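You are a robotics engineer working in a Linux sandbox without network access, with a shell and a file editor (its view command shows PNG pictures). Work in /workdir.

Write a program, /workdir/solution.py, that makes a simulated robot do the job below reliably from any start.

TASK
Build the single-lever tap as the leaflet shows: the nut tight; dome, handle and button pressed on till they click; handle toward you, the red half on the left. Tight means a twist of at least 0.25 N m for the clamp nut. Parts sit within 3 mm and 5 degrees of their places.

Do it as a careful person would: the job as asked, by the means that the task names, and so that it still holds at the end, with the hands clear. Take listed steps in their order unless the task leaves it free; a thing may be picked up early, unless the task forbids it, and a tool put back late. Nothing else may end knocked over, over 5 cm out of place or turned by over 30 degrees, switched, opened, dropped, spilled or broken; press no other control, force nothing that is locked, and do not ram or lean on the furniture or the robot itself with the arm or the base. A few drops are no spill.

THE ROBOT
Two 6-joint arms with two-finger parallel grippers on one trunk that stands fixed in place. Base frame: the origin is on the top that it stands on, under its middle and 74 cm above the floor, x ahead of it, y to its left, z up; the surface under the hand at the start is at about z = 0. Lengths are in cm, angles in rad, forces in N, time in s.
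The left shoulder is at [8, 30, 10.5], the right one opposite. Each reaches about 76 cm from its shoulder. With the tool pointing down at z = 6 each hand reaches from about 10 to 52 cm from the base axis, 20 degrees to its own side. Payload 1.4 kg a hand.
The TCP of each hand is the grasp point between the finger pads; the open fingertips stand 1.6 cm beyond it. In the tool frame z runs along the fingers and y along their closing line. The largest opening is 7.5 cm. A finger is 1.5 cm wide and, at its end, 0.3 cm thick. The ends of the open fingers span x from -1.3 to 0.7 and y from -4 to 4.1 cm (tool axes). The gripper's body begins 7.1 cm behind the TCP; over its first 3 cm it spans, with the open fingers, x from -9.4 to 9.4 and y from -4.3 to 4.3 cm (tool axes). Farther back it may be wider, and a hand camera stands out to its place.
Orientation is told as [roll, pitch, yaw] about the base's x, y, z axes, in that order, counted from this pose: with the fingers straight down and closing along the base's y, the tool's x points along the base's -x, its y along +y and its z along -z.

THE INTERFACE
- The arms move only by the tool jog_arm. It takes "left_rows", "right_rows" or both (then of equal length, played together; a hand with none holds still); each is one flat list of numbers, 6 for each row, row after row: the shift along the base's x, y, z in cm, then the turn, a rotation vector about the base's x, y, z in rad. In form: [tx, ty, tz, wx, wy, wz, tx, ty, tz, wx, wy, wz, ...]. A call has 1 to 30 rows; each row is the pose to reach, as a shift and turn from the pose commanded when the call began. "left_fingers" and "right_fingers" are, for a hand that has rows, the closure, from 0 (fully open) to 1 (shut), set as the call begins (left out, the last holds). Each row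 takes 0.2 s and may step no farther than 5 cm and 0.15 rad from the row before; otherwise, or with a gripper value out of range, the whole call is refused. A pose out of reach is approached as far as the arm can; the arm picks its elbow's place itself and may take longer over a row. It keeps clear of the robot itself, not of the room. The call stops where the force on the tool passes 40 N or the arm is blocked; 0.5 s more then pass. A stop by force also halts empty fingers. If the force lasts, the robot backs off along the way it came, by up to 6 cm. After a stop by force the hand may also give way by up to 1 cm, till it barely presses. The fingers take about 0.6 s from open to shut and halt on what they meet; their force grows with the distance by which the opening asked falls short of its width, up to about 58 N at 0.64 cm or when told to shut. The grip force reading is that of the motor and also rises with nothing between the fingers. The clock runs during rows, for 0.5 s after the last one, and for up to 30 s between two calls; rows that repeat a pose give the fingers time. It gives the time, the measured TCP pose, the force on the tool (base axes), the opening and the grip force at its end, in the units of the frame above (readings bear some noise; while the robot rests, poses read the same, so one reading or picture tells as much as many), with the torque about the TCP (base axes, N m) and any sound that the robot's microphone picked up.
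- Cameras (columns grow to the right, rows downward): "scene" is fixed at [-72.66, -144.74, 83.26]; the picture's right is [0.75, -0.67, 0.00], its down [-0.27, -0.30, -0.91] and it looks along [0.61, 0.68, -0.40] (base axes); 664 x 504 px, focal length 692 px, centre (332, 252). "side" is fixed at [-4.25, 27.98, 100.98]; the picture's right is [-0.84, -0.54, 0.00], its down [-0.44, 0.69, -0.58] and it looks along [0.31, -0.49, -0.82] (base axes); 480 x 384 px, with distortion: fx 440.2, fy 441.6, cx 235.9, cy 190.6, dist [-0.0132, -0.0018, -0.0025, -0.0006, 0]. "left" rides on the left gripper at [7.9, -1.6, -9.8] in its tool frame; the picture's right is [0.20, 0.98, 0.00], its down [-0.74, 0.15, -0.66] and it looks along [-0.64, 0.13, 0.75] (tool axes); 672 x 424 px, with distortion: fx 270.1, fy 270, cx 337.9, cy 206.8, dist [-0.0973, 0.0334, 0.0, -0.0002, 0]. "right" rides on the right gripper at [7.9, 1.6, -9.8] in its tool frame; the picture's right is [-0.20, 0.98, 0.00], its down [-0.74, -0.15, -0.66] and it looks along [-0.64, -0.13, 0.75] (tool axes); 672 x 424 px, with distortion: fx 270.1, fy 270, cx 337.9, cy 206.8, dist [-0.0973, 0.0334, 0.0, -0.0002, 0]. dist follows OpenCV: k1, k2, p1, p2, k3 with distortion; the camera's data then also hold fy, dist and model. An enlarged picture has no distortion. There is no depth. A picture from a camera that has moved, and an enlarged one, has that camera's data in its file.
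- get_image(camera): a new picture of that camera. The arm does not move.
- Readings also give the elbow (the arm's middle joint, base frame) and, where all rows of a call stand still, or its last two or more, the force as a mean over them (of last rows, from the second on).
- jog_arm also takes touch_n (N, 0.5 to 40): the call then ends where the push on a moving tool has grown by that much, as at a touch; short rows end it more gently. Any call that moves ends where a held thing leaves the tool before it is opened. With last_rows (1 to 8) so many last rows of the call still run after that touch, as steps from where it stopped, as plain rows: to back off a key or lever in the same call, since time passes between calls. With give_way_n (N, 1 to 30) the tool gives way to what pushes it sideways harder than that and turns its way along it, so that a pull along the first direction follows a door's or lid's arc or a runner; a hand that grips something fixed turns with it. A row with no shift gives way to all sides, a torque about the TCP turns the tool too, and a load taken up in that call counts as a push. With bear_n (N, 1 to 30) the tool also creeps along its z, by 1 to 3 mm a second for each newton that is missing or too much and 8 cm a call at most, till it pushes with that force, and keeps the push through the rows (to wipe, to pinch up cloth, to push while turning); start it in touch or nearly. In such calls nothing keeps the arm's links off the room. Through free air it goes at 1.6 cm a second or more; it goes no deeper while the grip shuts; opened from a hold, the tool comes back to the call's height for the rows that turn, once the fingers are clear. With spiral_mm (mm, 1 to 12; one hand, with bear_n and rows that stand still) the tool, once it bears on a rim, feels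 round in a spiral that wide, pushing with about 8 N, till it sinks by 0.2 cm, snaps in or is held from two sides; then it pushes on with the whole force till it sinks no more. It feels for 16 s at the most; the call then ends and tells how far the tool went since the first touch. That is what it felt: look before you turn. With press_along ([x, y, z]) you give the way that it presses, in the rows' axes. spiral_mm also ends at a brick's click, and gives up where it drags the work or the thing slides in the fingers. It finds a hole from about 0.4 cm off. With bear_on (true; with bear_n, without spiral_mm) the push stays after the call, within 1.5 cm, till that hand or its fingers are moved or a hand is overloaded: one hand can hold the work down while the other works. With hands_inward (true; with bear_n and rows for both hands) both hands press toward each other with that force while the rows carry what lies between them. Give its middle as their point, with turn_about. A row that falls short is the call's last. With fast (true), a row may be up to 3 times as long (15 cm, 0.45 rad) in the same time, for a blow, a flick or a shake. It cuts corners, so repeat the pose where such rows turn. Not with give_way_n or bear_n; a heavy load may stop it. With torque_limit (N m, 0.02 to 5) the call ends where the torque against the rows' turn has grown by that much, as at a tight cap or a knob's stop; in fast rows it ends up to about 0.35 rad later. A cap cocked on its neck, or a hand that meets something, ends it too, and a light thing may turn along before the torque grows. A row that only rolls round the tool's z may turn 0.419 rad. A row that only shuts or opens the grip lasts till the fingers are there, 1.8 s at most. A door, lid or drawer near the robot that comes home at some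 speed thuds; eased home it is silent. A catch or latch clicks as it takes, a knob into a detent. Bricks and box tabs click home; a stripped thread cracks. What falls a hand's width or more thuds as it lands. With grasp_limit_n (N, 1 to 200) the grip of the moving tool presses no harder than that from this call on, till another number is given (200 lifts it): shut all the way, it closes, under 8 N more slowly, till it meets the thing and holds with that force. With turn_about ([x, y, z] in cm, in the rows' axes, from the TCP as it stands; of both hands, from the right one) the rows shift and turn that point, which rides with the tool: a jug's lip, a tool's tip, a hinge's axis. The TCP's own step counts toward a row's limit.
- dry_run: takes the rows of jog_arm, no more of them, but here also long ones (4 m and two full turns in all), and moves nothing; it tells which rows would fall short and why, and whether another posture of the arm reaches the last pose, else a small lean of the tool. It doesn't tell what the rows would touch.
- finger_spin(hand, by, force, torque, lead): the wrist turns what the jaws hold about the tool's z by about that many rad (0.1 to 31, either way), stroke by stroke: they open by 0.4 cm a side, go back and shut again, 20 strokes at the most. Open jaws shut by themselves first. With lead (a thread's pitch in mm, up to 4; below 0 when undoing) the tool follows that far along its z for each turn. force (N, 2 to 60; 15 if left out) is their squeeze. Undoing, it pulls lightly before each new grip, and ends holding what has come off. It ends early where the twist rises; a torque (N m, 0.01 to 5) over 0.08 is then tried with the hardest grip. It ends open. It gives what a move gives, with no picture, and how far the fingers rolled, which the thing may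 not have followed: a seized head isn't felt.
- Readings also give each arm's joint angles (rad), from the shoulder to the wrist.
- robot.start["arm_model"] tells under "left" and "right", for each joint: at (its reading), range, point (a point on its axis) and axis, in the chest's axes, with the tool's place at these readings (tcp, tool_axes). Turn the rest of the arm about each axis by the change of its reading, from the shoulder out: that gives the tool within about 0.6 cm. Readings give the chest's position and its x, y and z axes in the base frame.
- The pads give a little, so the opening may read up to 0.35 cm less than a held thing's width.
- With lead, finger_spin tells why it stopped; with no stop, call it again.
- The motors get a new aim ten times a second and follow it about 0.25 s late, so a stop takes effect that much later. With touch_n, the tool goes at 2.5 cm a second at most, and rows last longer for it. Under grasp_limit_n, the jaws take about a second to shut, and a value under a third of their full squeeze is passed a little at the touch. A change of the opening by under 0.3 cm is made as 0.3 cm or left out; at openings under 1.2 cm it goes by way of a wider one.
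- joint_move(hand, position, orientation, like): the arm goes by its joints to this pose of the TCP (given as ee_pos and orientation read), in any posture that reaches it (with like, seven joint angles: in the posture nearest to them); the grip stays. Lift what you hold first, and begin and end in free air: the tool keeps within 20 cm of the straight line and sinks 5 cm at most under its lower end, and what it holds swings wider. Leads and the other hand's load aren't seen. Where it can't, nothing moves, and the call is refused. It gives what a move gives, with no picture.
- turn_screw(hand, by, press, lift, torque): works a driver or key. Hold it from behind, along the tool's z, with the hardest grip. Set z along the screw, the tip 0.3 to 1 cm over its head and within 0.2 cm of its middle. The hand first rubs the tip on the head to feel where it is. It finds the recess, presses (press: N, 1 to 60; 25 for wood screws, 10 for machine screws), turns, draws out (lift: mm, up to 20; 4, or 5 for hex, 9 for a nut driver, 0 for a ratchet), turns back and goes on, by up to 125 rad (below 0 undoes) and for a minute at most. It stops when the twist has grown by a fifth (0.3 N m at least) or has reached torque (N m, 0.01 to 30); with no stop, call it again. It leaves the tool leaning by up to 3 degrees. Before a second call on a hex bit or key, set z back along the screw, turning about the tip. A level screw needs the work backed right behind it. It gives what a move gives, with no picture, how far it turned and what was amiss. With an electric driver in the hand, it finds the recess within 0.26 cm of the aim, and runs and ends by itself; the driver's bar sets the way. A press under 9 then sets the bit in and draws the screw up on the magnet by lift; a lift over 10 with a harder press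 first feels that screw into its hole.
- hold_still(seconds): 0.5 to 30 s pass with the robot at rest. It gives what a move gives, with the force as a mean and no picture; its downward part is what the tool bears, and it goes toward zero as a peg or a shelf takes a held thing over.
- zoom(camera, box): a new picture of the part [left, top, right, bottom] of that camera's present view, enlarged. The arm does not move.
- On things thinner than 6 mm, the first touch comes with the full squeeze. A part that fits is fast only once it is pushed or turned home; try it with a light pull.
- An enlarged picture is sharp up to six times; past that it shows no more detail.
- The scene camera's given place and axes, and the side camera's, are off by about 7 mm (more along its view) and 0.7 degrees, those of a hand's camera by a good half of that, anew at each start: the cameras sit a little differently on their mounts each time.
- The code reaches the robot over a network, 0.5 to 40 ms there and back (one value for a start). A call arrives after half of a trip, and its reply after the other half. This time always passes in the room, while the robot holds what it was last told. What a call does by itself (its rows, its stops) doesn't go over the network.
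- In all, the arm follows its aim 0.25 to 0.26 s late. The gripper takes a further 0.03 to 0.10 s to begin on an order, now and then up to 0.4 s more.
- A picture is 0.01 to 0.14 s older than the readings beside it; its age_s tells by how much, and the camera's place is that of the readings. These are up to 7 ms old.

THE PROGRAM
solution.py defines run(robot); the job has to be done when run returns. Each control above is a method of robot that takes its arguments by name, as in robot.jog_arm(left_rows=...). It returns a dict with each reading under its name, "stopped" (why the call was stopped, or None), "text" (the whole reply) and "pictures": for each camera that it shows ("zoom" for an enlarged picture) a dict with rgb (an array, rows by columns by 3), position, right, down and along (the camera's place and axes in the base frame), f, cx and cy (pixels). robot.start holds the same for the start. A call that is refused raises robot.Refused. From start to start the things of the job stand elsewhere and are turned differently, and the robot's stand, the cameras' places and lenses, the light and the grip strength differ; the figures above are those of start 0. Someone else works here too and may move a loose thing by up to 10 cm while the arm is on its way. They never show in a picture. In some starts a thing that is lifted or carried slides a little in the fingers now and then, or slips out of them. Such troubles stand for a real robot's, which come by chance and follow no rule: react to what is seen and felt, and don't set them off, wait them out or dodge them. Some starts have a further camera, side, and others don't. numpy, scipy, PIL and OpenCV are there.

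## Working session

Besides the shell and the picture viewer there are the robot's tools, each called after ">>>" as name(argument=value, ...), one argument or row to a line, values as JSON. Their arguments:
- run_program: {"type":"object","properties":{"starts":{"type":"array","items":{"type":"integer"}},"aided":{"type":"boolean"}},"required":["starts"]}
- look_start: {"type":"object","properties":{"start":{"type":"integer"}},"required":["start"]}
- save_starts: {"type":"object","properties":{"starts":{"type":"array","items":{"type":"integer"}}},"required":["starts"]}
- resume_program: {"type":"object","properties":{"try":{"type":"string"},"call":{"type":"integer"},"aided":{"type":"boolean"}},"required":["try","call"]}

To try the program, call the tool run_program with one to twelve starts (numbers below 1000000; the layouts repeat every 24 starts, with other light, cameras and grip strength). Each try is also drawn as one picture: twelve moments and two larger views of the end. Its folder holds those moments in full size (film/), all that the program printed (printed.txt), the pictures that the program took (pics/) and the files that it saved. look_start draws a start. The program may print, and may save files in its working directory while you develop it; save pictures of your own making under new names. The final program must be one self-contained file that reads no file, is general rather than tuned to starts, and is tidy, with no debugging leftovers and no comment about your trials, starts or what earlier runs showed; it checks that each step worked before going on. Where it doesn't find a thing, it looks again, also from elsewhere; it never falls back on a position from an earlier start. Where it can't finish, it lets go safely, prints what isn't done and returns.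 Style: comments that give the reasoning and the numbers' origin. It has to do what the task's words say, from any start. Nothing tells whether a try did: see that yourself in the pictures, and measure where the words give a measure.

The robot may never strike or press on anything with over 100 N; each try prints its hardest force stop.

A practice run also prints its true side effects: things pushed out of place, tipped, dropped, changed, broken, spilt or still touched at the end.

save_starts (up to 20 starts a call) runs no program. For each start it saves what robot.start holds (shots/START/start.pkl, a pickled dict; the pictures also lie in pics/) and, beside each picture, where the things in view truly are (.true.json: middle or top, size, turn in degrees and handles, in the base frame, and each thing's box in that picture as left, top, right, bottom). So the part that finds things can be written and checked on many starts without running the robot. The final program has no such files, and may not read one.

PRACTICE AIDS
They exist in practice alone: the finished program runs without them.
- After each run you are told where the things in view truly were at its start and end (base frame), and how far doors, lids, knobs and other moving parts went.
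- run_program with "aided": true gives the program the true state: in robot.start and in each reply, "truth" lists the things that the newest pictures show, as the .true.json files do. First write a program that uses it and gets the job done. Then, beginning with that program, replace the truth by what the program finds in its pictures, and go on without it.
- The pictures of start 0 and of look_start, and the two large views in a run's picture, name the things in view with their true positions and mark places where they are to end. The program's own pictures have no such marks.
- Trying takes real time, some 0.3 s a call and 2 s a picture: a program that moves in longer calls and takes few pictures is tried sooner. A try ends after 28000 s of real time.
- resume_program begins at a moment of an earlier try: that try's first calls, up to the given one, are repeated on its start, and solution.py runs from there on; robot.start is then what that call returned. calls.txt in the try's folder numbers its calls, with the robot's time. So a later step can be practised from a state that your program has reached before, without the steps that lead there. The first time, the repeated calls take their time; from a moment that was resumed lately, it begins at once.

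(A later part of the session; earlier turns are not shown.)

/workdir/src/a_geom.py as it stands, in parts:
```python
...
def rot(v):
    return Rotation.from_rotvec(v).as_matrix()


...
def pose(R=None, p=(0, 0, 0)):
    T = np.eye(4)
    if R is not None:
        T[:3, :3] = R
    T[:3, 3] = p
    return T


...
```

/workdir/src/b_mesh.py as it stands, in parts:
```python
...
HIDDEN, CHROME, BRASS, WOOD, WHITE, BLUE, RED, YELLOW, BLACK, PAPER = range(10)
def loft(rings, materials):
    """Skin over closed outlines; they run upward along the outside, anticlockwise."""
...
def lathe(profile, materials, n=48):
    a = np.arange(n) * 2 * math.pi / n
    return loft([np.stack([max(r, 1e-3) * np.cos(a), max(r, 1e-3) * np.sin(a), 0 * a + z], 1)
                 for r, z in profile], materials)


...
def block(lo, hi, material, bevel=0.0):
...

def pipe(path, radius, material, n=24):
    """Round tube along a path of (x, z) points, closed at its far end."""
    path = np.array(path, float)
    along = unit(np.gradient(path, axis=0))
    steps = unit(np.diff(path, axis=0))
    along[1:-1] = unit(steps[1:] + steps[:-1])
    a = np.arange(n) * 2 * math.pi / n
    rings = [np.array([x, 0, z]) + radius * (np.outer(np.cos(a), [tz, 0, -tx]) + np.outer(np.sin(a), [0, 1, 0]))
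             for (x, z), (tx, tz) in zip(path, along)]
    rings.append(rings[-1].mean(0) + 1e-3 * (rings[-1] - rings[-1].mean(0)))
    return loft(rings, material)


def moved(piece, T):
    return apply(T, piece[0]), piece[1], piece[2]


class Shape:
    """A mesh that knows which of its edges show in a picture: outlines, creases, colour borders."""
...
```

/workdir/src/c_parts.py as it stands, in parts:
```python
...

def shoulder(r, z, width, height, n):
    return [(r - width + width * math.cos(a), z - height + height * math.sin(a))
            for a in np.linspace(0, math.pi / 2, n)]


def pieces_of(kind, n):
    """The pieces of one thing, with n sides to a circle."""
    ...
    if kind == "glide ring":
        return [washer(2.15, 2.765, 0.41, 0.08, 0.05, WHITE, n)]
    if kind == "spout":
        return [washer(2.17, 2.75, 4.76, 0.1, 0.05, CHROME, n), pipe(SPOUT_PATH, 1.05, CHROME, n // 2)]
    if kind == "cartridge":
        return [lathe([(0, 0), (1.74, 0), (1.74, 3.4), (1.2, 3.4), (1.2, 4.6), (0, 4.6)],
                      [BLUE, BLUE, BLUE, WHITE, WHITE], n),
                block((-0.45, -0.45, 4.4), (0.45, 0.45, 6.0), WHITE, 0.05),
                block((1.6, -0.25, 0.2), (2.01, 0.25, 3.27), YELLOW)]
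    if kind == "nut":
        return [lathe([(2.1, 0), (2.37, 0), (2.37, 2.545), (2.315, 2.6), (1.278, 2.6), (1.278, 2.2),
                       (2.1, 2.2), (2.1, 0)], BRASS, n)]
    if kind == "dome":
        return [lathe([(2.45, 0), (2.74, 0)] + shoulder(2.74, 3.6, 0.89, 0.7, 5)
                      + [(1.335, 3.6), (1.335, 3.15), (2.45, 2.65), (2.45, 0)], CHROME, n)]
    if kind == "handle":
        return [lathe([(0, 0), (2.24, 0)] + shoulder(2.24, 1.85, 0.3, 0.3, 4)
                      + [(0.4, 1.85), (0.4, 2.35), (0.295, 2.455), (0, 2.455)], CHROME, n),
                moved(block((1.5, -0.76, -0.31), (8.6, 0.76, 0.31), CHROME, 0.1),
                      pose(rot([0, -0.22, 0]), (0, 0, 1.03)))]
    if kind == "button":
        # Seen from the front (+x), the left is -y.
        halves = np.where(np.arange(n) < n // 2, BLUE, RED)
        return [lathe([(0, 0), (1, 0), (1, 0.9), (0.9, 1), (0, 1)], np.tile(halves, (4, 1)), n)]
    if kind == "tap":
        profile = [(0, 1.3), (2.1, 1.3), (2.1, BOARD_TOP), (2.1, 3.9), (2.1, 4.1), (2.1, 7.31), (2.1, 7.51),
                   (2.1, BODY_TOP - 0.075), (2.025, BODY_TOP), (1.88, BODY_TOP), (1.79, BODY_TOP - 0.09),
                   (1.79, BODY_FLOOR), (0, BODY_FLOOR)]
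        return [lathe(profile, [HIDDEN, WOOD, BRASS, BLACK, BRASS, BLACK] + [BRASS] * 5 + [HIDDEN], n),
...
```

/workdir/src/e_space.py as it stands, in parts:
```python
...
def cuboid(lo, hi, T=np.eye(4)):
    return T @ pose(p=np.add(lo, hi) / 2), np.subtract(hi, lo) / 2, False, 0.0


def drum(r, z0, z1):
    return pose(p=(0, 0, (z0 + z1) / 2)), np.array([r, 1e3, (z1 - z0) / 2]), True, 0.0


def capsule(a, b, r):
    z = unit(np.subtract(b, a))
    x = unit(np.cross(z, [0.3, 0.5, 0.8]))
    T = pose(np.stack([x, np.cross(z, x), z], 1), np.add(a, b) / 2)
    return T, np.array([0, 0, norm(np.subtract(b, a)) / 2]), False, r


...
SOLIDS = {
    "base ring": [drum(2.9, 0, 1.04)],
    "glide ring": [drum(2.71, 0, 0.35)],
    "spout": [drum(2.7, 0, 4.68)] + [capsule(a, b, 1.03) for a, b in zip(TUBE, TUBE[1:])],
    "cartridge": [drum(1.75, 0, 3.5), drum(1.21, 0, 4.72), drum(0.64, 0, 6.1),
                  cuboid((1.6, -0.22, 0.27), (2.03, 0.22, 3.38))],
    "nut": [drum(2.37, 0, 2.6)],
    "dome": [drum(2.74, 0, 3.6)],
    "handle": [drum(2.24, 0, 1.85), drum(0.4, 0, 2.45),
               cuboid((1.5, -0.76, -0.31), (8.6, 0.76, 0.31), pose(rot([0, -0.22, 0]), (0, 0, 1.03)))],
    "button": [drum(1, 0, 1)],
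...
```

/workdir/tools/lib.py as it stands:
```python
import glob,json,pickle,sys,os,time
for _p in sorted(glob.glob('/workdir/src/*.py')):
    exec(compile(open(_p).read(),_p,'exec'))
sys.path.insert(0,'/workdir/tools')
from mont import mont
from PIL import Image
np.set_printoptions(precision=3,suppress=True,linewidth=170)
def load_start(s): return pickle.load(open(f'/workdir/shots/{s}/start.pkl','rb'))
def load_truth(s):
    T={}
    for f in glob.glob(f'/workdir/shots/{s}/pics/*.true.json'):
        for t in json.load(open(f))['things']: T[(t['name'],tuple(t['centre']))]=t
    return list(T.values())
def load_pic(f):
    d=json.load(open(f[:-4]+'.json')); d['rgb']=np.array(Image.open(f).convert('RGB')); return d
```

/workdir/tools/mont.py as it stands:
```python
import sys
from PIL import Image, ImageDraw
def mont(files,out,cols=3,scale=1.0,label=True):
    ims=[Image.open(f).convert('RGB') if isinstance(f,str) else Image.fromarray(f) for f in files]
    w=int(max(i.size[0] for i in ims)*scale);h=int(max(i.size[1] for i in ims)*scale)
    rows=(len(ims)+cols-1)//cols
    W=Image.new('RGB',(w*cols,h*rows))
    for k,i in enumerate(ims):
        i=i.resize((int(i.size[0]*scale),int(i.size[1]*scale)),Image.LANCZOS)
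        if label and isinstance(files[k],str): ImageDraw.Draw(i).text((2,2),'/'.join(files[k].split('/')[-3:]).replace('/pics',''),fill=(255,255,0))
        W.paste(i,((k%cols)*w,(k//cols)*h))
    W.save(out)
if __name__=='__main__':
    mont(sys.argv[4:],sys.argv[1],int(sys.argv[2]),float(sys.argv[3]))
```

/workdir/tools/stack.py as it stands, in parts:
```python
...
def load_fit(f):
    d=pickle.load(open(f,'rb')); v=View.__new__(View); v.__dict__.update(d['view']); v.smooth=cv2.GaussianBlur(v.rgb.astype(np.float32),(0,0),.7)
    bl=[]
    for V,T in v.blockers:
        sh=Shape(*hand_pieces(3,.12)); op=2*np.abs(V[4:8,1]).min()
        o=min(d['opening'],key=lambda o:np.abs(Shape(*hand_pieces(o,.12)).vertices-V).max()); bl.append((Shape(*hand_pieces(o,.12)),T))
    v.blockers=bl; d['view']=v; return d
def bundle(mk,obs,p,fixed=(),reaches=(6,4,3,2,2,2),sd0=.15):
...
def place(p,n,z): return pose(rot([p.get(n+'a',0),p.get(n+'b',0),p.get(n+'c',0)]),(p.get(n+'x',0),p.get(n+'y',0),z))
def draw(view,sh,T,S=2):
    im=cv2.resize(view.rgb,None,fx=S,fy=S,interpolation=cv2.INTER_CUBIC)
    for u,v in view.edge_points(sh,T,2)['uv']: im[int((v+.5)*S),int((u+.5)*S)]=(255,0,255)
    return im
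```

```bash
cd /workdir; d=$(ls -d runs/*/ | tail -1); echo $d; grep -v "fit tap" $d/out.txt | cut -c1-200
```

```text
runs/014_start9/
[322 535s] portrait 1
[324 538s] portrait 2
[326 544s] portrait 3
[328 547s] portrait 4
[328 547s] CHECKPOINT step6 call 328
[328 547s] plan dome left 1.06 lean 0.48 (array([ 0.79,  0.36,  1.82,  0.48,  1.52, -0.1 ]), np.float64(1.0526422303114742))
[330 552s]    fit dome score 0.86 n 302 surprise 9 [-0.67 -0.17  0.2  -0.35 -0.07  0.02] o5
[332 558s] at grasp [-0.02 -0.05  0.03 -0.18 -0.09  0.14]
[333 559s] opening 5.33 58.6 [-0.   -0.02  0.01 -0.15 -0.05  0.14]
[335 561s]    fit dome score 0.90 n 263 surprise 1 [-0.05 -0.03  0.13 -0.29  0.21  0.42] o6
[335 561s]    TRUE dome cover [35.2, -0.5, 6.1] yaw 173.0 tilt 1 [4.2, 7.9]
[335 561s] opening 5.33
[337 564s]    fit dome score 0.92 n 144 surprise 0 [ 0.    0.   -0.   -0.01 -0.01 -0.03] o7
[337 564s] align 14.5 [-0.25 -0.17  0.92 -0.28  0.23 -0.31]
[339 567s]    fit dome score 0.87 n 263 surprise 0 [-0.   -0.   -0.    0.    0.06  0.1 ] o9
[339 567s] align 14.5 [-0.1   0.02 -0.22  0.02  0.43  0.42]
[341 570s]    fit dome score 0.87 n 251 surprise 0 [-0.    0.   -0.   -0.   -0.01  0.11] o11
[341 570s] align 14.5 [-0.01  0.02 -0.02 -0.02  0.    0.04]
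[342 570s]    fit dome score 0.96 n 93 surprise 0 [-0.01 -0.    0.01 -0.07  0.05 -0.04] o13
[342 570s] align 12.3 [-0.02  0.02  2.19 -0.04  0.06 -0.05]
[344 574s]    fit dome score 0.89 n 242 surprise 0 [ 0.01 -0.   -0.01  0.   -0.06  0.01] o15
[344 574s] align 12.3 [ 0.08  0.12 -0.01  0.27 -0.05  0.13]
[346 576s]    fit dome score 0.88 n 244 surprise 0 [ 0.   -0.    0.   -0.07 -0.12  0.06] o17
[346 576s] align 12.3 [-0.01 -0.09  0.04 -0.35 -0.31 -0.22]
[348 579s]    fit dome score 0.91 n 259 surprise 0 [-0.    0.   -0.    0.06  0.13 -0.02] o19
[348 579s] align 12.3 [ 0.06 -0.01 -0.12  0.31  0.23  0.17]
[348 579s] CHECKPOINT over6 call 348
[348 579s] before z 12.18 [-0.05 -0.03  0.   -0.06 -0.38  0.17] W [-0. -0. -0.  0. -0.  0.] F [-0.7, -0.2, -0.9] [-0.02, 0.02, 0.03] op 5.33
[349 583s] engaged? z 11.24 [ 0.16  0.07  0.    0.56 -0.71 -0.14] W [-0.08 -1.2  -0.51  0.34  0.31  0.12] F [1.7, -0.1, 0.9] [0.01, -0.06, 0.0] op 5.33
[350 583s]    fit dome score 0.91 n 263 surprise 0 [ 0.    0.    0.   -0.01 -0.    0.  ] o21
[350 583s]    TRUE dome cover [36.4, 19.5, 13.1] yaw -150.0 tilt 1 [11.2, 14.9]
[351 585s] down z 10.52 [ 0.06  0.02  0.    0.17  0.09 -0.16] W [ 0.12 -1.25 -0.44  0.23 -0.02  0.11] F [0.3, -0.3, -0.1] [-0.02, 0.02, 0.02] op 5.33
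[352 587s] down z 9.81 [ 0.03  0.06  0.    0.17 -0.   -0.36] W [-0.67 -0.51 -1.14  0.06 -0.28  0.1 ] F [0.6, 0.1, -0.1] [0.01, 0.03, -0.01] op 5.33
[353 589s] down z 9.05 [0.08 0.03 0.   0.11 0.13 0.14] W [ 1.75 -1.27  0.61  0.29  0.45  0.04] F [-0.3, -0.4, -0.3] [-0.01, -0.01, 0.0] op 5.33
[354 591s] down z 8.80 [-0.03  0.01  0.   -0.09  0.75 -0.03] W [ 1.85 -1.55 -2.66  0.26  0.15  0.08] F [0.1, 0.2, 2.8] [0.04, 0.04, -0.02] op 5.33
[355 591s]    fit dome score 0.81 n 258 surprise 0 [-0.01  0.01 -0.    0.09 -0.01 -0.02] o23
[355 591s] seen z 8.82 [ 0.04  0.05  0.   -0.35  0.68 -0.06] W [ 1.85 -1.55 -2.66  0.26  0.15  0.08] F [0.1, 0.2, 2.8] [0.04, 0.04, -0.02] op 5.33
[355 591s]    TRUE dome cover [36.4, 19.5, 10.6] yaw -150.0 tilt 1 [8.8, 12.4]
[356 593s] push 5 z 8.74 [ 0.13  0.13  0.    0.3  -0.15 -0.27] W [ 1.78 -1.   -3.99  0.25  0.48  0.08] F [-0.1, -0.1, 4.7] [0.03, -0.01, 0.0] op 5.33
[357 594s] push 8 z 8.69 [ 0.18  0.13  0.    0.46 -0.34 -0.38] W [ 0.3  -1.16 -7.54  0.25  0.1   0.13] F [0.0, -0.3, 6.8] [0.07, -0.04, 0.01] op 5.33
[358 596s] push 12 z 8.61 [ 0.26  0.17  0.    0.43 -0.44 -0.44] W [  2.    -1.66 -10.23   0.4    0.63   0.14] F [0.2, -0.6, 9.9] [0.0, -0.07, -0.03] op 5.33
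[359 597s] push 16 z 8.51 [ 0.4   0.26  0.    0.6  -0.83 -0.45] W [  1.96  -1.33 -14.19   0.33   0.61   0.12] F [0.1, -0.4, 13.0] [0.05, -0.13, -0.04] op 5.33
[360 599s] push 20 z 8.38 [ 0.45  0.29  0.    0.9  -1.05 -0.38] W [  0.56  -1.42 -18.17   0.35   0.32   0.14] F [-0.3, -0.8, 17.5] [0.01, -0.11, 0.09] op 5.33
[361 600s]   TEXT jog_arm heard: snap
[361 600s] push 25 z 7.86 [ 0.61  0.4   0.    1.2  -1.9  -0.36] W [ -0.19  -0.38 -20.5    0.25   0.46   0.09] F [1.0, -0.6, 19.0] [0.03, -0.24, 0.03] op 5.33
[362 600s]    fit dome score 0.58 n 272 surprise 1 [-0.11  0.01  0.03  0.1   0.29  0.11] o25
[362 600s]    TRUE dome cover [36.4, 19.4, 10.4] yaw -151.0 tilt 0 [8.6, 12.2]
[363 603s] eased z 8.71 [ 0.16  0.12  0.    0.15 -0.23 -0.17] W [-0.33  0.29 -2.56 -0.16 -0.41  0.  ] F [1.0, -0.5, 1.9] [0.3, 0.2, 0.03] op 5.33
[365 604s]    fit dome score 0.62 n 257 surprise 1 [-0.05 -0.01  0.02 -0.13  0.19  0.44] o27
[365 604s] end z 8.73 [ 0.21  0.23  0.    0.17 -0.34  0.18] W [ 1.04 -0.08 -0.2   0.01  0.15  0.01] F [0.6, -1.4, -2.5] [0.35, 0.07, 0.04] op 5.33
[365 604s]    TRUE dome cover [36.4, 19.4, 10.4] yaw -151.0 tilt 0 [8.7, 12.2]
[367 608s]    TRUE dome cover [36.4, 19.4, 10.4] yaw -151.0 tilt 0 [8.7, 12.2]
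[369 609s] portrait 29
[371 613s] portrait 30
[373 618s] portrait 31
[375 622s] portrait 32
[375 622s] CHECKPOINT step7 call 375
[375 622s] plan handle left 2.9 lean 0.12 (array([ 0.9 ,  0.08,  2.15,  0.93,  1.46, -1.84]), np.float64(0.21999440344402732))
[378 631s]    fit handle score 0.85 n 340 surprise 4 [-0.72 -0.27  0.1   0.01  0.04 -0.4 ] o33
[382 642s] at grasp [ 0.02 -0.03  0.05 -0.28 -0.14 -0.05]
[383 644s] opening 4.4 58.6 [-0.02 -0.02  0.06 -0.17 -0.09 -0.06]
[385 645s]    fit handle score 0.72 n 324 surprise 3 [-0.08 -0.03  0.16 -0.45  3.01 -2.8 ] o34
[385 645s]    TRUE tap handle [27.7, 8.5, 6.2] yaw 69.0 tilt 1 [4.4, 8.0]
[385 645s] opening 4.4
[388 655s]    fit handle score 0.65 n 396 surprise 6 [-0.18 -0.02  0.23  0.53  1.68  1.16] o35
[388 655s] align 14.4 [-0.28 -0.13  1.22  0.76  1.79  1.32]
[390 658s]    fit handle score 0.68 n 391 surprise 0 [-0.02  0.    0.02  0.31  0.33  0.48] o37
[390 658s] align 14.4 [ 0.08 -0.08 -0.2   0.7   0.57  0.65]
[392 662s]    fit handle score 0.68 n 386 surprise 0 [-0.01  0.    0.    0.16  0.11  0.11] o39
[392 662s] align 14.4 [0.02 0.07 0.03 0.02 0.14 0.17]
[394 664s]    fit handle score 0.66 n 388 surprise 0 [ 0.    0.   -0.    0.06 -0.    0.04] o41
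[394 664s] align 14.4 [-0.03  0.02 -0.04  0.16  0.13  0.19]
[394 664s] CHECKPOINT over7 call 394
[394 664s] before z 14.36 [ 0.03  0.01  0.   -0.02 -0.21  0.19] W [-0. -0. -0.  0. -0.  0.] F [0.0, 0.7, -0.7] [0.02, -0.01, 0.04] op 4.4
[395 668s] engaged? z 13.22 [ 0.12  0.01  0.    0.43 -1.2  -0.23] W [ 1.01 -0.2   0.36  0.06  0.24  0.03] F [-0.6, -0.2, -1.3] [-0.04, 0.0, -0.03] op 4.4
[396 668s]    fit handle score 0.68 n 383 surprise 0 [-0.    0.   -0.    0.04  0.    0.  ] o43
[396 668s]    TRUE tap handle [34.2, 21.6, 14.9] yaw -133.0 tilt 2 [13.0, 16.8]
[397 670s] down z 12.97 [ 0.02  0.08  0.   -0.39  0.53 -0.21] W [ 1.7   0.34 -2.18 -0.08  0.36 -0.  ] F [1.8, -0.1, 2.1] [-0.01, 0.02, 0.01] op 4.4
[398 670s]    fit handle score 0.66 n 387 surprise 0 [-0.    0.    0.    0.01 -0.02 -0.03] o45
[398 670s] seen z 12.99 [ 0.03  0.03  0.   -0.5   0.56 -0.23] W [ 1.7   0.34 -2.18 -0.08  0.36 -0.  ] F [1.8, -0.1, 2.1] [-0.01, 0.02, 0.01] op 4.4
[398 670s]    TRUE tap handle [34.2, 21.6, 14.5] yaw -133.0 tilt 0 [12.8, 16.3]
[399 672s] push 5 z 12.96 [ 0.06  0.01  0.   -0.3   0.1  -0.15] W [ 6.01 -1.64 -0.91  0.43  1.49 -0.01] F [-0.4, 0.2, 0.9] [-0.01, -0.04, -0.03] op 4.4
[400 674s] push 8 z 12.89 [ 0.05 -0.04  0.   -0.08 -0.15  0.08] W [ 1.79 -0.73 -6.26  0.17  0.45 -0.02] F [-3.9, 1.1, 4.6] [-0.02, -0.13, 0.04] op 4.4
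[401 676s] push 12 z 12.86 [ 0.04 -0.02  0.   -0.13 -0.25 -0.03] W [  1.35  -0.11 -10.47   0.04   0.33  -0.01] F [0.1, 0.6, 9.7] [-0.01, -0.05, 0.01] op 4.4
[402 677s] push 16 z 12.82 [ 0.04  0.03  0.   -0.02 -0.34 -0.15] W [  0.97   0.17 -14.53  -0.01   0.23   0.01] F [-0.4, 0.1, 12.4] [-0.02, -0.09, -0.01] op 4.4
[403 679s]   TEXT jog_arm heard: snap
[403 679s] push 20 z 12.69 [ 0.08 -0.04  0.    0.03 -0.59 -0.01] W [  0.16   0.03 -18.25   0.     0.06  -0.  ] F [0.1, 0.0, 16.2] [-0.07, -0.12, -0.05] op 4.4
[404 679s]    fit handle score 0.68 n 379 surprise 0 [ 0.01 -0.   -0.   -0.03 -0.21  0.01] o47
[404 679s]    TRUE tap handle [34.2, 21.6, 14.4] yaw -133.0 tilt 0 [12.7, 16.2]
[405 681s] eased z 12.96 [-0.02  0.05  0.   -0.27  0.31 -0.18] W [ 1.03  0.36 -1.   -0.07  0.24  0.01] F [1.2, 0.7, -0.2] [0.06, 0.02, 0.03] op 4.4
[407 682s]    fit handle score 0.65 n 380 surprise 0 [ 0.   -0.    0.01 -0.07 -0.31  0.05] o49
[407 682s] end z 12.93 [ 0.05  0.03  0.   -0.27  0.35 -0.09] W [ 4.31 -1.    2.72  0.29  1.07  0.  ] F [-0.7, -0.4, -3.2] [0.01, -0.04, 0.02] op 4.4
[407 682s]    TRUE tap handle [34.2, 21.6, 14.4] yaw -133.0 tilt 0 [12.7, 16.1]
[409 685s]    TRUE tap handle [34.2, 21.6, 14.4] yaw -133.0 tilt 0 [12.7, 16.1]
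[411 687s] portrait 51
[413 691s] portrait 52
[415 697s] portrait 53
[417 703s] portrait 54
[417 703s] CHECKPOINT step8 call 417
[417 703s] plan button left 2.21 lean 0.48 (array([0.64, 0.39, 1.8 , 0.56, 1.86, 0.6 ]), np.float64(0.9777603540115267))
[419 708s]    fit button score 0.98 n 462 surprise 2 [-0.46  0.07  0.07 -0.06 -0.09  0.6 ] o55
[424 722s] at grasp [-0.02  0.01 -0.04 -0.04 -0.11 -0.05]
[425 723s] opening 1.85 59.3 [ 0.    0.02  0.01 -0.04 -0.11 -0.05]
[427 725s]    fit button score 0.96 n 238 surprise 0 [-0.04 -0.01  0.11 -0.04 -0.02  0.03] o56
[427 725s]    TRUE red and blue button [41.0, 7.2, 5.1] yaw -89.0 tilt 1 [4.6, 5.6]
[427 725s] opening 1.85
[429 728s]    fit button score 0.97 n 208 surprise 0 [ 0.02 -0.01 -0.01 -0.04 -0.01 -0.07] o57
[429 728s] align 16.387480005479876 [-0.15 -0.14  0.99 -0.17 -0.43  0.03]
[431 731s]    fit button score 0.98 n 203 surprise 0 [ 0.   -0.   -0.    0.08  0.03  0.04] o59
[431 731s] align 16.387480005479876 [ 0.12 -0.    0.02  0.12  0.07 -0.04]
[432 731s]    fit button score 0.97 n 206 surprise 0 [ 0.   -0.   -0.   -0.01 -0.04 -0.01] o61
[432 731s] align 15.55 [ 0.13 -0.02  0.85  0.2  -0.09 -0.06]
[434 735s]    fit button score 0.97 n 205 surprise 0 [ 0.   -0.   -0.   -0.03  0.01  0.01] o63
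[434 735s] align 15.55 [-0.02  0.06 -0.02 -0.07  0.17  0.04]
[434 735s] CHECKPOINT over8 call 434
[434 735s] before z 15.53 [ 0.06 -0.03  0.    0.17 -0.07  0.04] W [-0. -0. -0.  0. -0.  0.] F [-0.3, -0.1, -0.6] [0.02, -0.01, -0.01] op 1.85
[435 738s] engaged? z 14.67 [ 0.05  0.03  0.    0.27 -0.78 -0.1 ] W [-1.27  1.04 -2.83 -0.18 -0.21  0.01] F [1.0, -0.4, 2.2] [-0.02, 0.01, -0.03] op 1.85
[436 738s]    fit button score 0.97 n 202 surprise 0 [-0.    0.    0.    0.03  0.05 -0.01] o65
[436 738s]    TRUE red and blue button [36.4, 19.5, 15.3] yaw -135.0 tilt 1 [14.8, 15.8]
[437 740s] down z 14.69 [-0.04 -0.04  0.   -0.24  0.69  0.27] W [-2.9   0.32 -7.36 -0.46 -1.26  0.15] F [-0.5, 0.2, 4.1] [-0.03, -0.04, 0.01] op 1.85
[438 740s]    fit button score 0.96 n 199 surprise 0 [-0.01  0.    0.   -0.03 -0.01 -0.01] o67
[438 740s] seen z 14.69 [-0.03 -0.04  0.   -0.22  0.72  0.26] W [-2.9   0.32 -7.36 -0.46 -1.26  0.15] F [-0.5, 0.2, 4.1] [-0.03, -0.04, 0.01] op 1.85
[438 740s]    TRUE red and blue button [36.5, 19.5, 15.3] yaw -135.0 tilt 1 [14.8, 15.8]
[439 742s] push 5 z 14.67 [ 0.02 -0.    0.   -0.09 -0.14  0.02] W [ 0.52  0.46 -4.54 -0.06  0.17 -0.06] F [-0.2, -0.2, 4.5] [0.04, -0.05, -0.01] op 1.85
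[440 744s]   TEXT jog_arm heard: snap
[440 744s] push 8 z 14.52 [ 0.12 -0.02  0.   -0.03 -0.47 -0.09] W [ 0.03  0.12 -7.21 -0.01  0.08  0.  ] F [-1.5, 0.4, 6.8] [-0.05, -0.06, -0.01] op 1.85
[441 744s]    fit button score 0.96 n 202 surprise 0 [-0.    0.    0.    0.    0.01  0.  ] o69
[441 744s]    TRUE red and blue button [36.4, 19.5, 15.2] yaw -135.0 tilt 0 [14.7, 15.7]
[442 746s] eased z 14.65 [ 0.    0.01  0.   -0.13 -0.17  0.03] W [-0.76  1.13 -1.21 -0.31 -0.28 -0.02] F [-0.1, -0.2, -1.2] [0.0, 0.02, -0.03] op 1.85
[444 747s]    fit button score 0.93 n 196 surprise 0 [-0.    0.    0.    0.01  0.01 -0.03] o71
[444 747s] end z 14.66 [ 0.01  0.01  0.   -0.12 -0.19  0.  ] W [-0.4   1.   -0.62 -0.24 -0.15 -0.04] F [0.6, 0.7, -0.2] [-0.01, 0.02, -0.03] op 1.85
[444 747s]    TRUE red and blue button [36.4, 19.5, 15.2] yaw -135.0 tilt 0 [14.7, 15.7]
[446 750s]    TRUE red and blue button [36.4, 19.5, 15.2] yaw -135.0 tilt 0 [14.7, 15.7]
[448 752s] portrait 73
[450 756s] portrait 74
[452 762s] portrait 75
[454 768s] portrait 76
```

```bash
cd /workdir; python tools/mont.py /tmp/m.png 3 0.8 runs/014_start9/o0{03,29,35,41,51,54,73,75,76}_*.jpg
```

```text
(no output)
```

View /tmp/m.png

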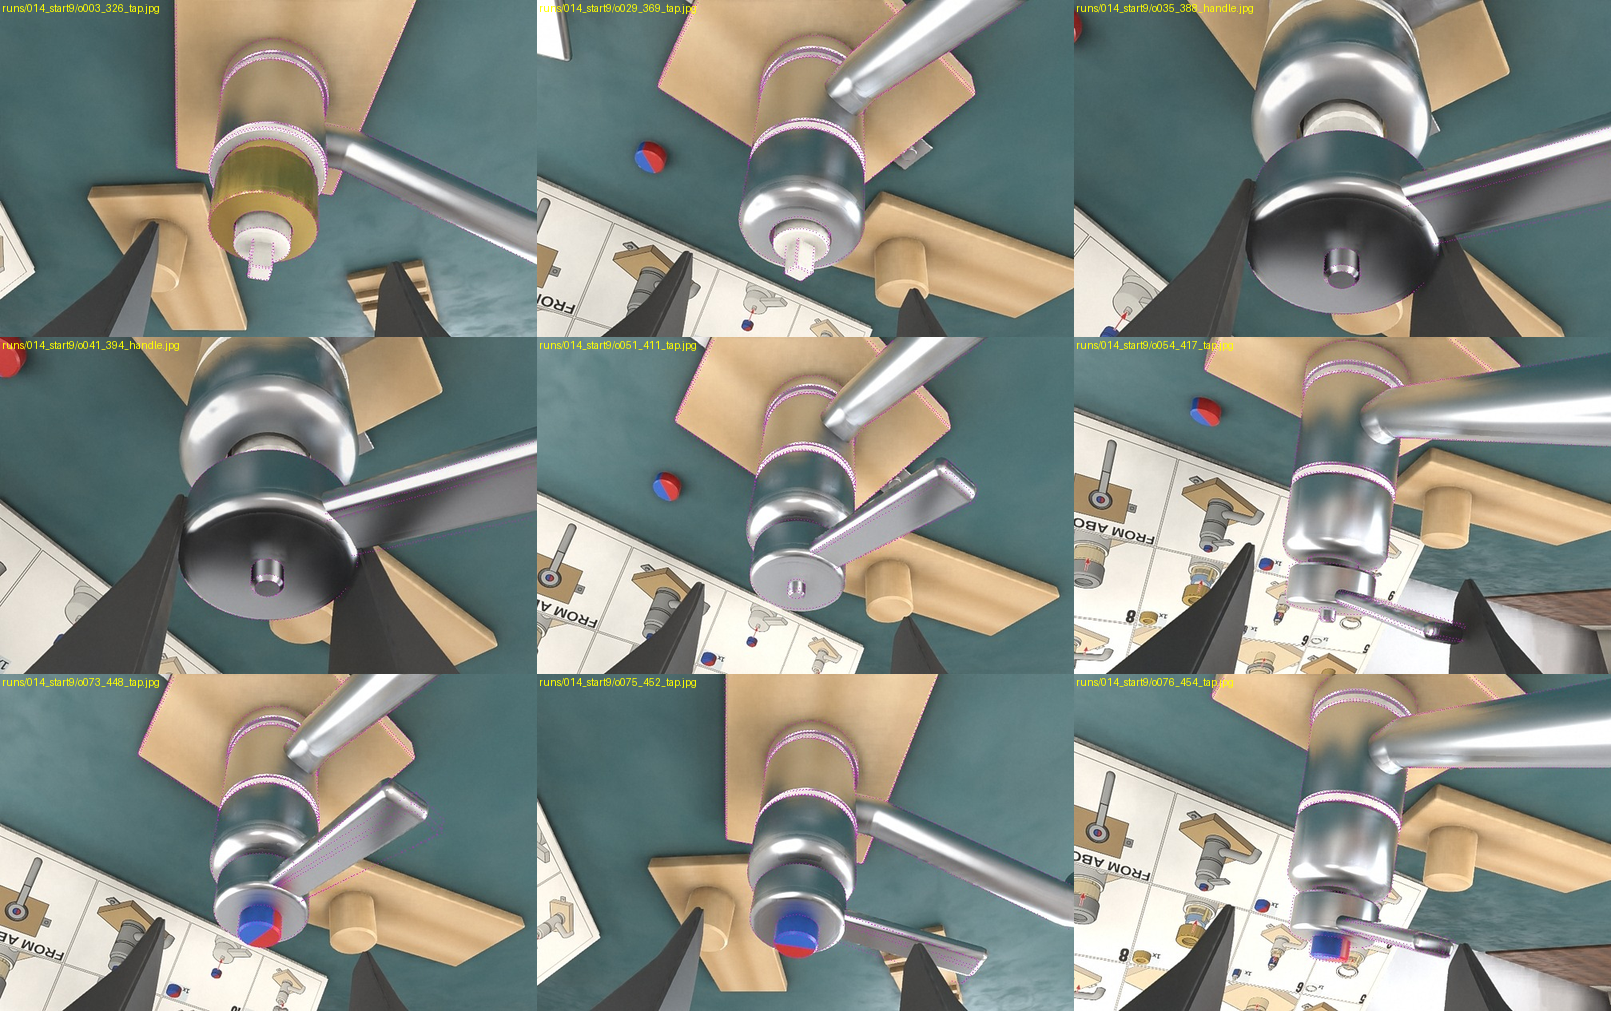

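```bash
cd /workdir; cat > /tmp/b2.py <<'E'
exec(open('/workdir/tools/stack.py').read())
n=48
def handle(p):
    return [lathe([(0,0),(p['hR'],0)]+shoulder(p['hR'],p['hh'],p['ha'],p['ha'],4)+[(p['pr'],p['hh']),(p['pr'],p['ph']-p['pb']),(p['pr']-p['pb'],p['ph']),(0,p['ph'])],CHROME,n),
      moved(block((1.5,-p['lw'],-p['lt']),(p['L'],p['lw'],p['lt']),CHROME,.1),pose(rot([0,-p['ang'],0]),(0,0,p['lz'])))]
def mk(p,s,V=False):
    P=pieces_of('tap',n)
    for k,z,t in (('base ring',1.8,'B'),('glide ring',2.9,'G'),('spout',3.37,'S'),('glide ring',p['Hz'],'H'),('cartridge',8.0,'C')):
        P+=[moved(x,place(p,t,z)) for x in pieces_of(k,n)]
    P+=[moved(lathe([(2.15,0),(p['nR'],0),(p['nR'],p['nh']-p['nb']),(p['nR']-p['nb'],p['nh']),(p['nr'],p['nh']),(p['nr'],2.2),(2.15,2.2),(2.15,0)],BRASS,n),place(p,'N',9.2))]
    if s>=7: P+=[moved(lathe([(2.45,0),(p['dR'],0)]+shoulder(p['dR'],p['dh'],p['da'],p['db'],6)+[(p['dr'],p['dh']),(p['dr'],p['dh']-p['dt']),(2.45,2.9),(2.45,0)],CHROME,n),place(p,'D',p['Dz']))]
    if s>=8: P+=[moved(x,place(p,'A%d'%s,p['Az'])) for x in handle(p)]
    if s>=9: P+=[moved(lathe([(0,0),(p['uR'],0),(p['uR'],p['uh']-p['ub']),(p['uR']-p['ub'],p['uh']),(0,p['uh'])],np.tile(np.where(np.arange(n)<n//2,BLUE,RED),(4,1)),n),place(p,'U',p['Uz']))]
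    return np.concatenate([x[0] for x in P]) if V else Shape(*P)
p=dict(Hz=8.15,Hb=.03,nR=2.37,nh=2.6,nb=.055,nr=1.278,dR=2.74,dh=3.6,da=.89,db=.7,dr=1.335,dt=.4,Dz=8.62,hR=2.24,hh=1.85,ha=.3,pr=.4,ph=2.455,pb=.1,lw=.76,lt=.31,L=8.6,ang=.22,lz=1.03,Az=12.7,uR=1,uh=1,ub=.1,Uz=14.7,Sx=-.07,Sb=.031,Sc=.028,Gx=-.1,A9c=.11,Cx=.07,Cy=-.05)
for k in ('Hx','Hy','Sy','Sa','Nx','Ny','Dx','Dy','A8x','A8y','A8c','A9x','A9y','Ux','Uy','Uc'): p[k]=0
obs=[]
for s,ks in ((6,(1,2,3,4)),(7,range(29,33)),(8,range(51,54)),(9,range(73,77))):
    for k in ks:
        d=load_fit('/workdir/runs/014_start9/o%03d.pkl'%k); obs.append([d['view'],d['T'],s])
p=bundle(mk,obs,p,reaches=(12,8,6,4,3,2,2,2))
mont([draw(o[0],mk(p,o[2]),o[1])[240:840,400:1150] for o in (obs[7],obs[8],obs[9],obs[14])],'/tmp/m.png',2)
E
time python /tmp/b2.py
```

```text
Hz=8.153(7) Hb=0.012(4) nR=2.367(4) nh=2.597(8) nb=0.050(8) nr=1.276(8) dR=2.748(4) dh=3.681(13) da=0.737(43) db=0.796(38) dr=1.355(10) dt=0.444(67) Dz=8.580(9) hR=2.252(6) hh=1.874(27) ha=0.283(47) pr=0.388(13) ph=2.448(30) pb=0.112(27) lw=0.796(5) lt=0.291(5) L=8.619(12) ang=0.222(2) lz=1.030(16) Az=12.814(13) uR=0.996(7) uh=1.007(17) ub=0.098(13) Uz=14.696(17) Sx=-0.071(5) Sb=0.030(1) Sc=0.029(1) Gx=-0.085(5) A9c=0.125(2) Cx=0.025(11) Cy=-0.043(9) Hx=-0.017(8) Hy=-0.011(6) Sy=-0.011(4) Sa=-0.009(1) Nx=0.001(10) Ny=0.014(8) Dx=0.010(8) Dy=0.010(7) A8x=0.021(14) A8y=-0.034(12) A8c=0.022(2) A9x=0.032(14) A9y=-0.040(12) Ux=0.039(17) Uy=-0.026(13) Uc=-0.004(15)
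[0.78, 0.81, 0.8, 0.75, 0.81, 0.81, 0.77, 0.73, 0.69, 0.72, 0.7, 0.73, 0.78, 0.75, 0.76]
real	0m17.518s
user	0m27.595s
sys	0m0.187s
```

View /tmp/m.png

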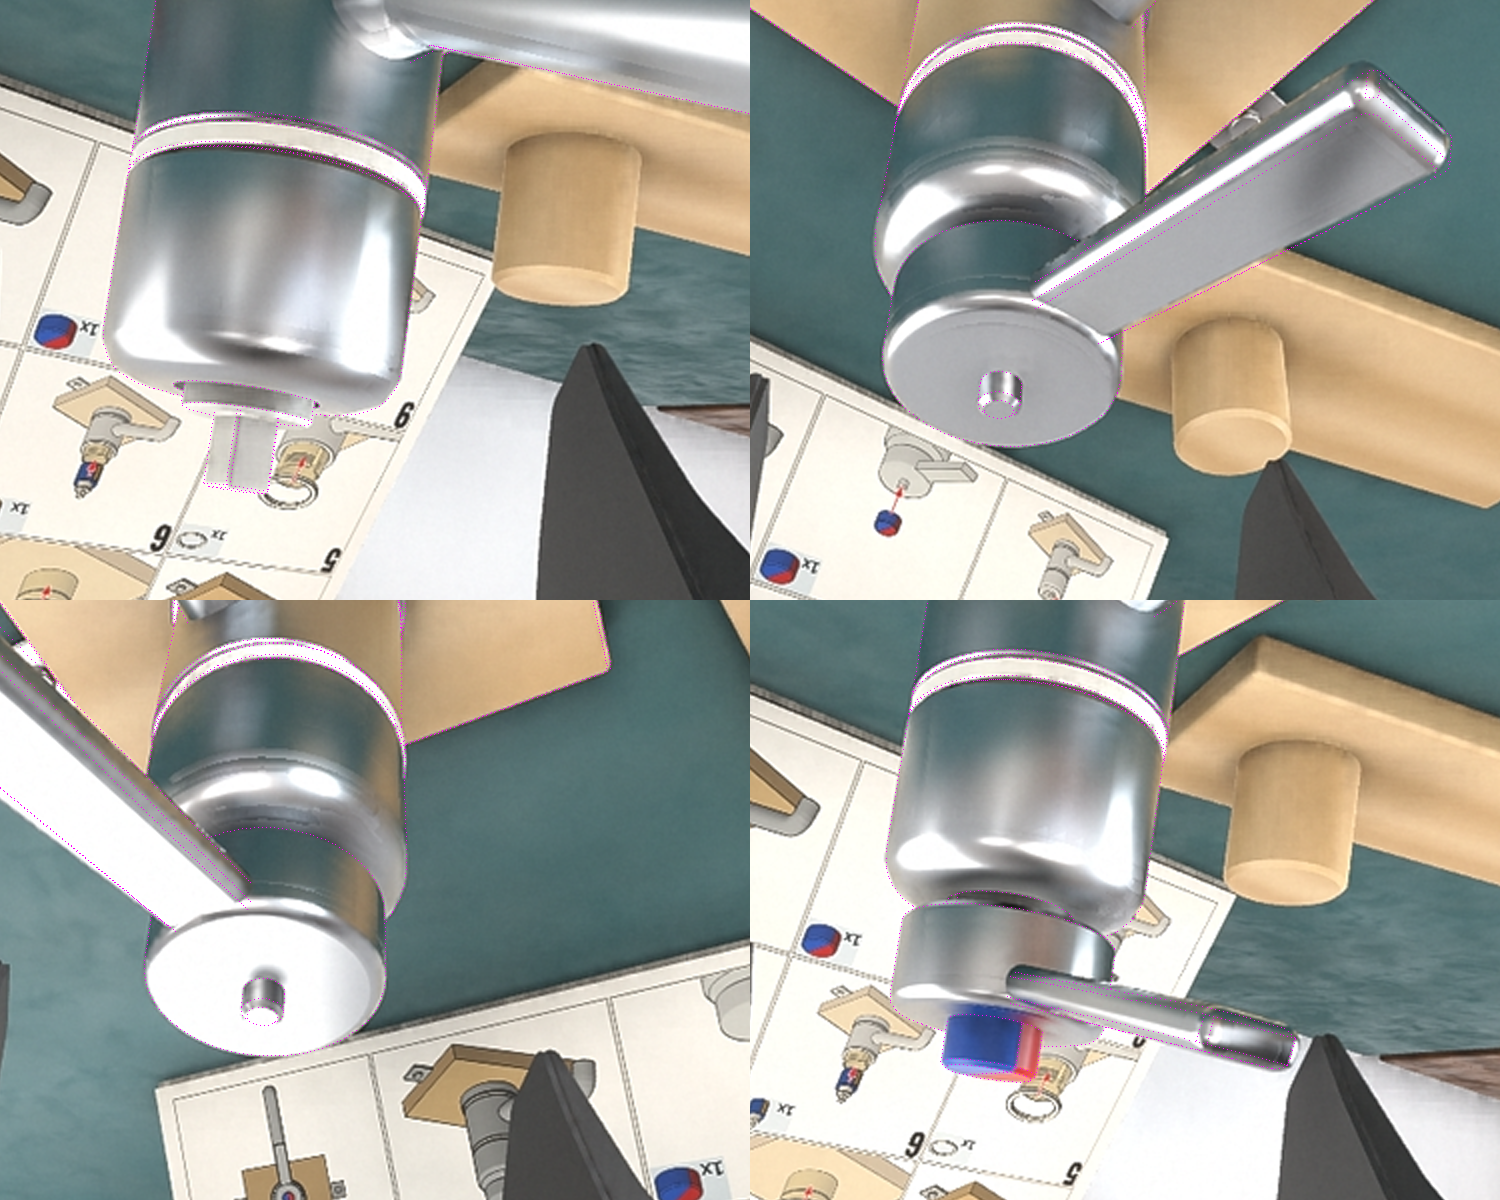

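```bash
cd /workdir; python - <<'E'
p='/workdir/src/c_parts.py'; s=open(p).read()
a=s.index('    if kind == "dome":'); b=s.index('    if kind == "button":')
s=s[:a]+'''    if kind == "dome":
        return [lathe([(2.45, 0), (2.75, 0)] + shoulder(2.75, 3.63, 0.78, 0.78, 5)
                      + [(1.35, 3.63), (1.35, 3.2), (2.45, 2.9), (2.45, 0)], CHROME, n)]
    if kind == "handle":
        return [lathe([(0, 0.1), (2.25, 0.1)] + shoulder(2.25, 1.98, 0.29, 0.29, 4)
                      + [(0.4, 1.98), (0.4, 2.45), (0.29, 2.56), (0, 2.56)], CHROME, n),
                moved(rounded_bar(1.5, 8.62, 0.8, 0.3, CHROME), LEVER)]
'''+s[b:]
s=s.replace('''

def shoulder(''','''LEVER = pose(rot([0, -0.222, 0]), (0, 0, 1.14))


def shoulder(''',1)
open(p,'w').write(s)
p='/workdir/src/b_mesh.py'; s=open(p).read()
s=s.replace('''def pipe(''','''def rounded_bar(x0, x1, half_width, half_height, material):
    """A flat bar along x with well rounded edges, also at its far end."""
    r, quarter = 0.75 * half_height, np.linspace(0, math.pi / 2, 4)

    def section(x, radius):
        return np.array([(x, sy * (half_width - r) + radius * math.cos(a), sz * (half_height - r) + radius * math.sin(a))
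                         for k, (sy, sz) in enumerate(((1, 1), (-1, 1), (-1, -1), (1, -1)))
                         for a in quarter + k * math.pi / 2])
    rings = [section(x0, r)] + [section(x1 - r + r * math.sin(a), r * math.cos(a) + 1e-3) for a in quarter]
    return loft(rings + [rings[-1] * [1, 1e-3, 1e-3]], material)


def pipe(''')
open(p,'w').write(s)
p='/workdir/src/e_space.py'; s=open(p).read()
s=s.replace("drum(2.9, 0, 1.04)","drum(2.9, 0, 1.1)").replace("drum(2.71, 0, 0.35)","drum(2.76, 0, 0.4)").replace("drum(2.7, 0, 4.68)] + [capsule(a, b, 1.03)","drum(2.75, 0, 4.76)] + [capsule(a, b, 1.05)")
s=s.replace("drum(1.75, 0, 3.5), drum(1.21, 0, 4.72), drum(0.64, 0, 6.1)","drum(1.75, 0, 3.4), drum(1.2, 0, 4.6), drum(0.64, 0, 6.0)").replace("(1.6, -0.22, 0.27), (2.03, 0.22, 3.38)","(1.6, -0.25, 0.2), (2.01, 0.25, 3.27)")
s=s.replace("drum(2.74, 0, 3.6)","drum(2.75, 0, 3.63)").replace('''[drum(2.24, 0, 1.85), drum(0.4, 0, 2.45),
               cuboid((1.5, -0.76, -0.31), (8.6, 0.76, 0.31), pose(rot([0, -0.22, 0]), (0, 0, 1.03)))]''','''[drum(2.25, 0, 1.98), drum(0.4, 0, 2.56), cuboid((1.5, -0.8, -0.3), (8.62, 0.8, 0.3), LEVER)]''')
open(p,'w').write(s)
E
python tools/mont.py /tmp/m.png 4 0.6 shots/{0,1,2,3,4,5,6,7,8,10,12,13,15,17,18,22}/pics/000_scene.png
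python tools/mont.py /tmp/m2.png 4 0.8 shots/{0,1,2,3,4,5,6,7,8,10,12,13}/pics/000_side.png
```

```text
(no output)
```

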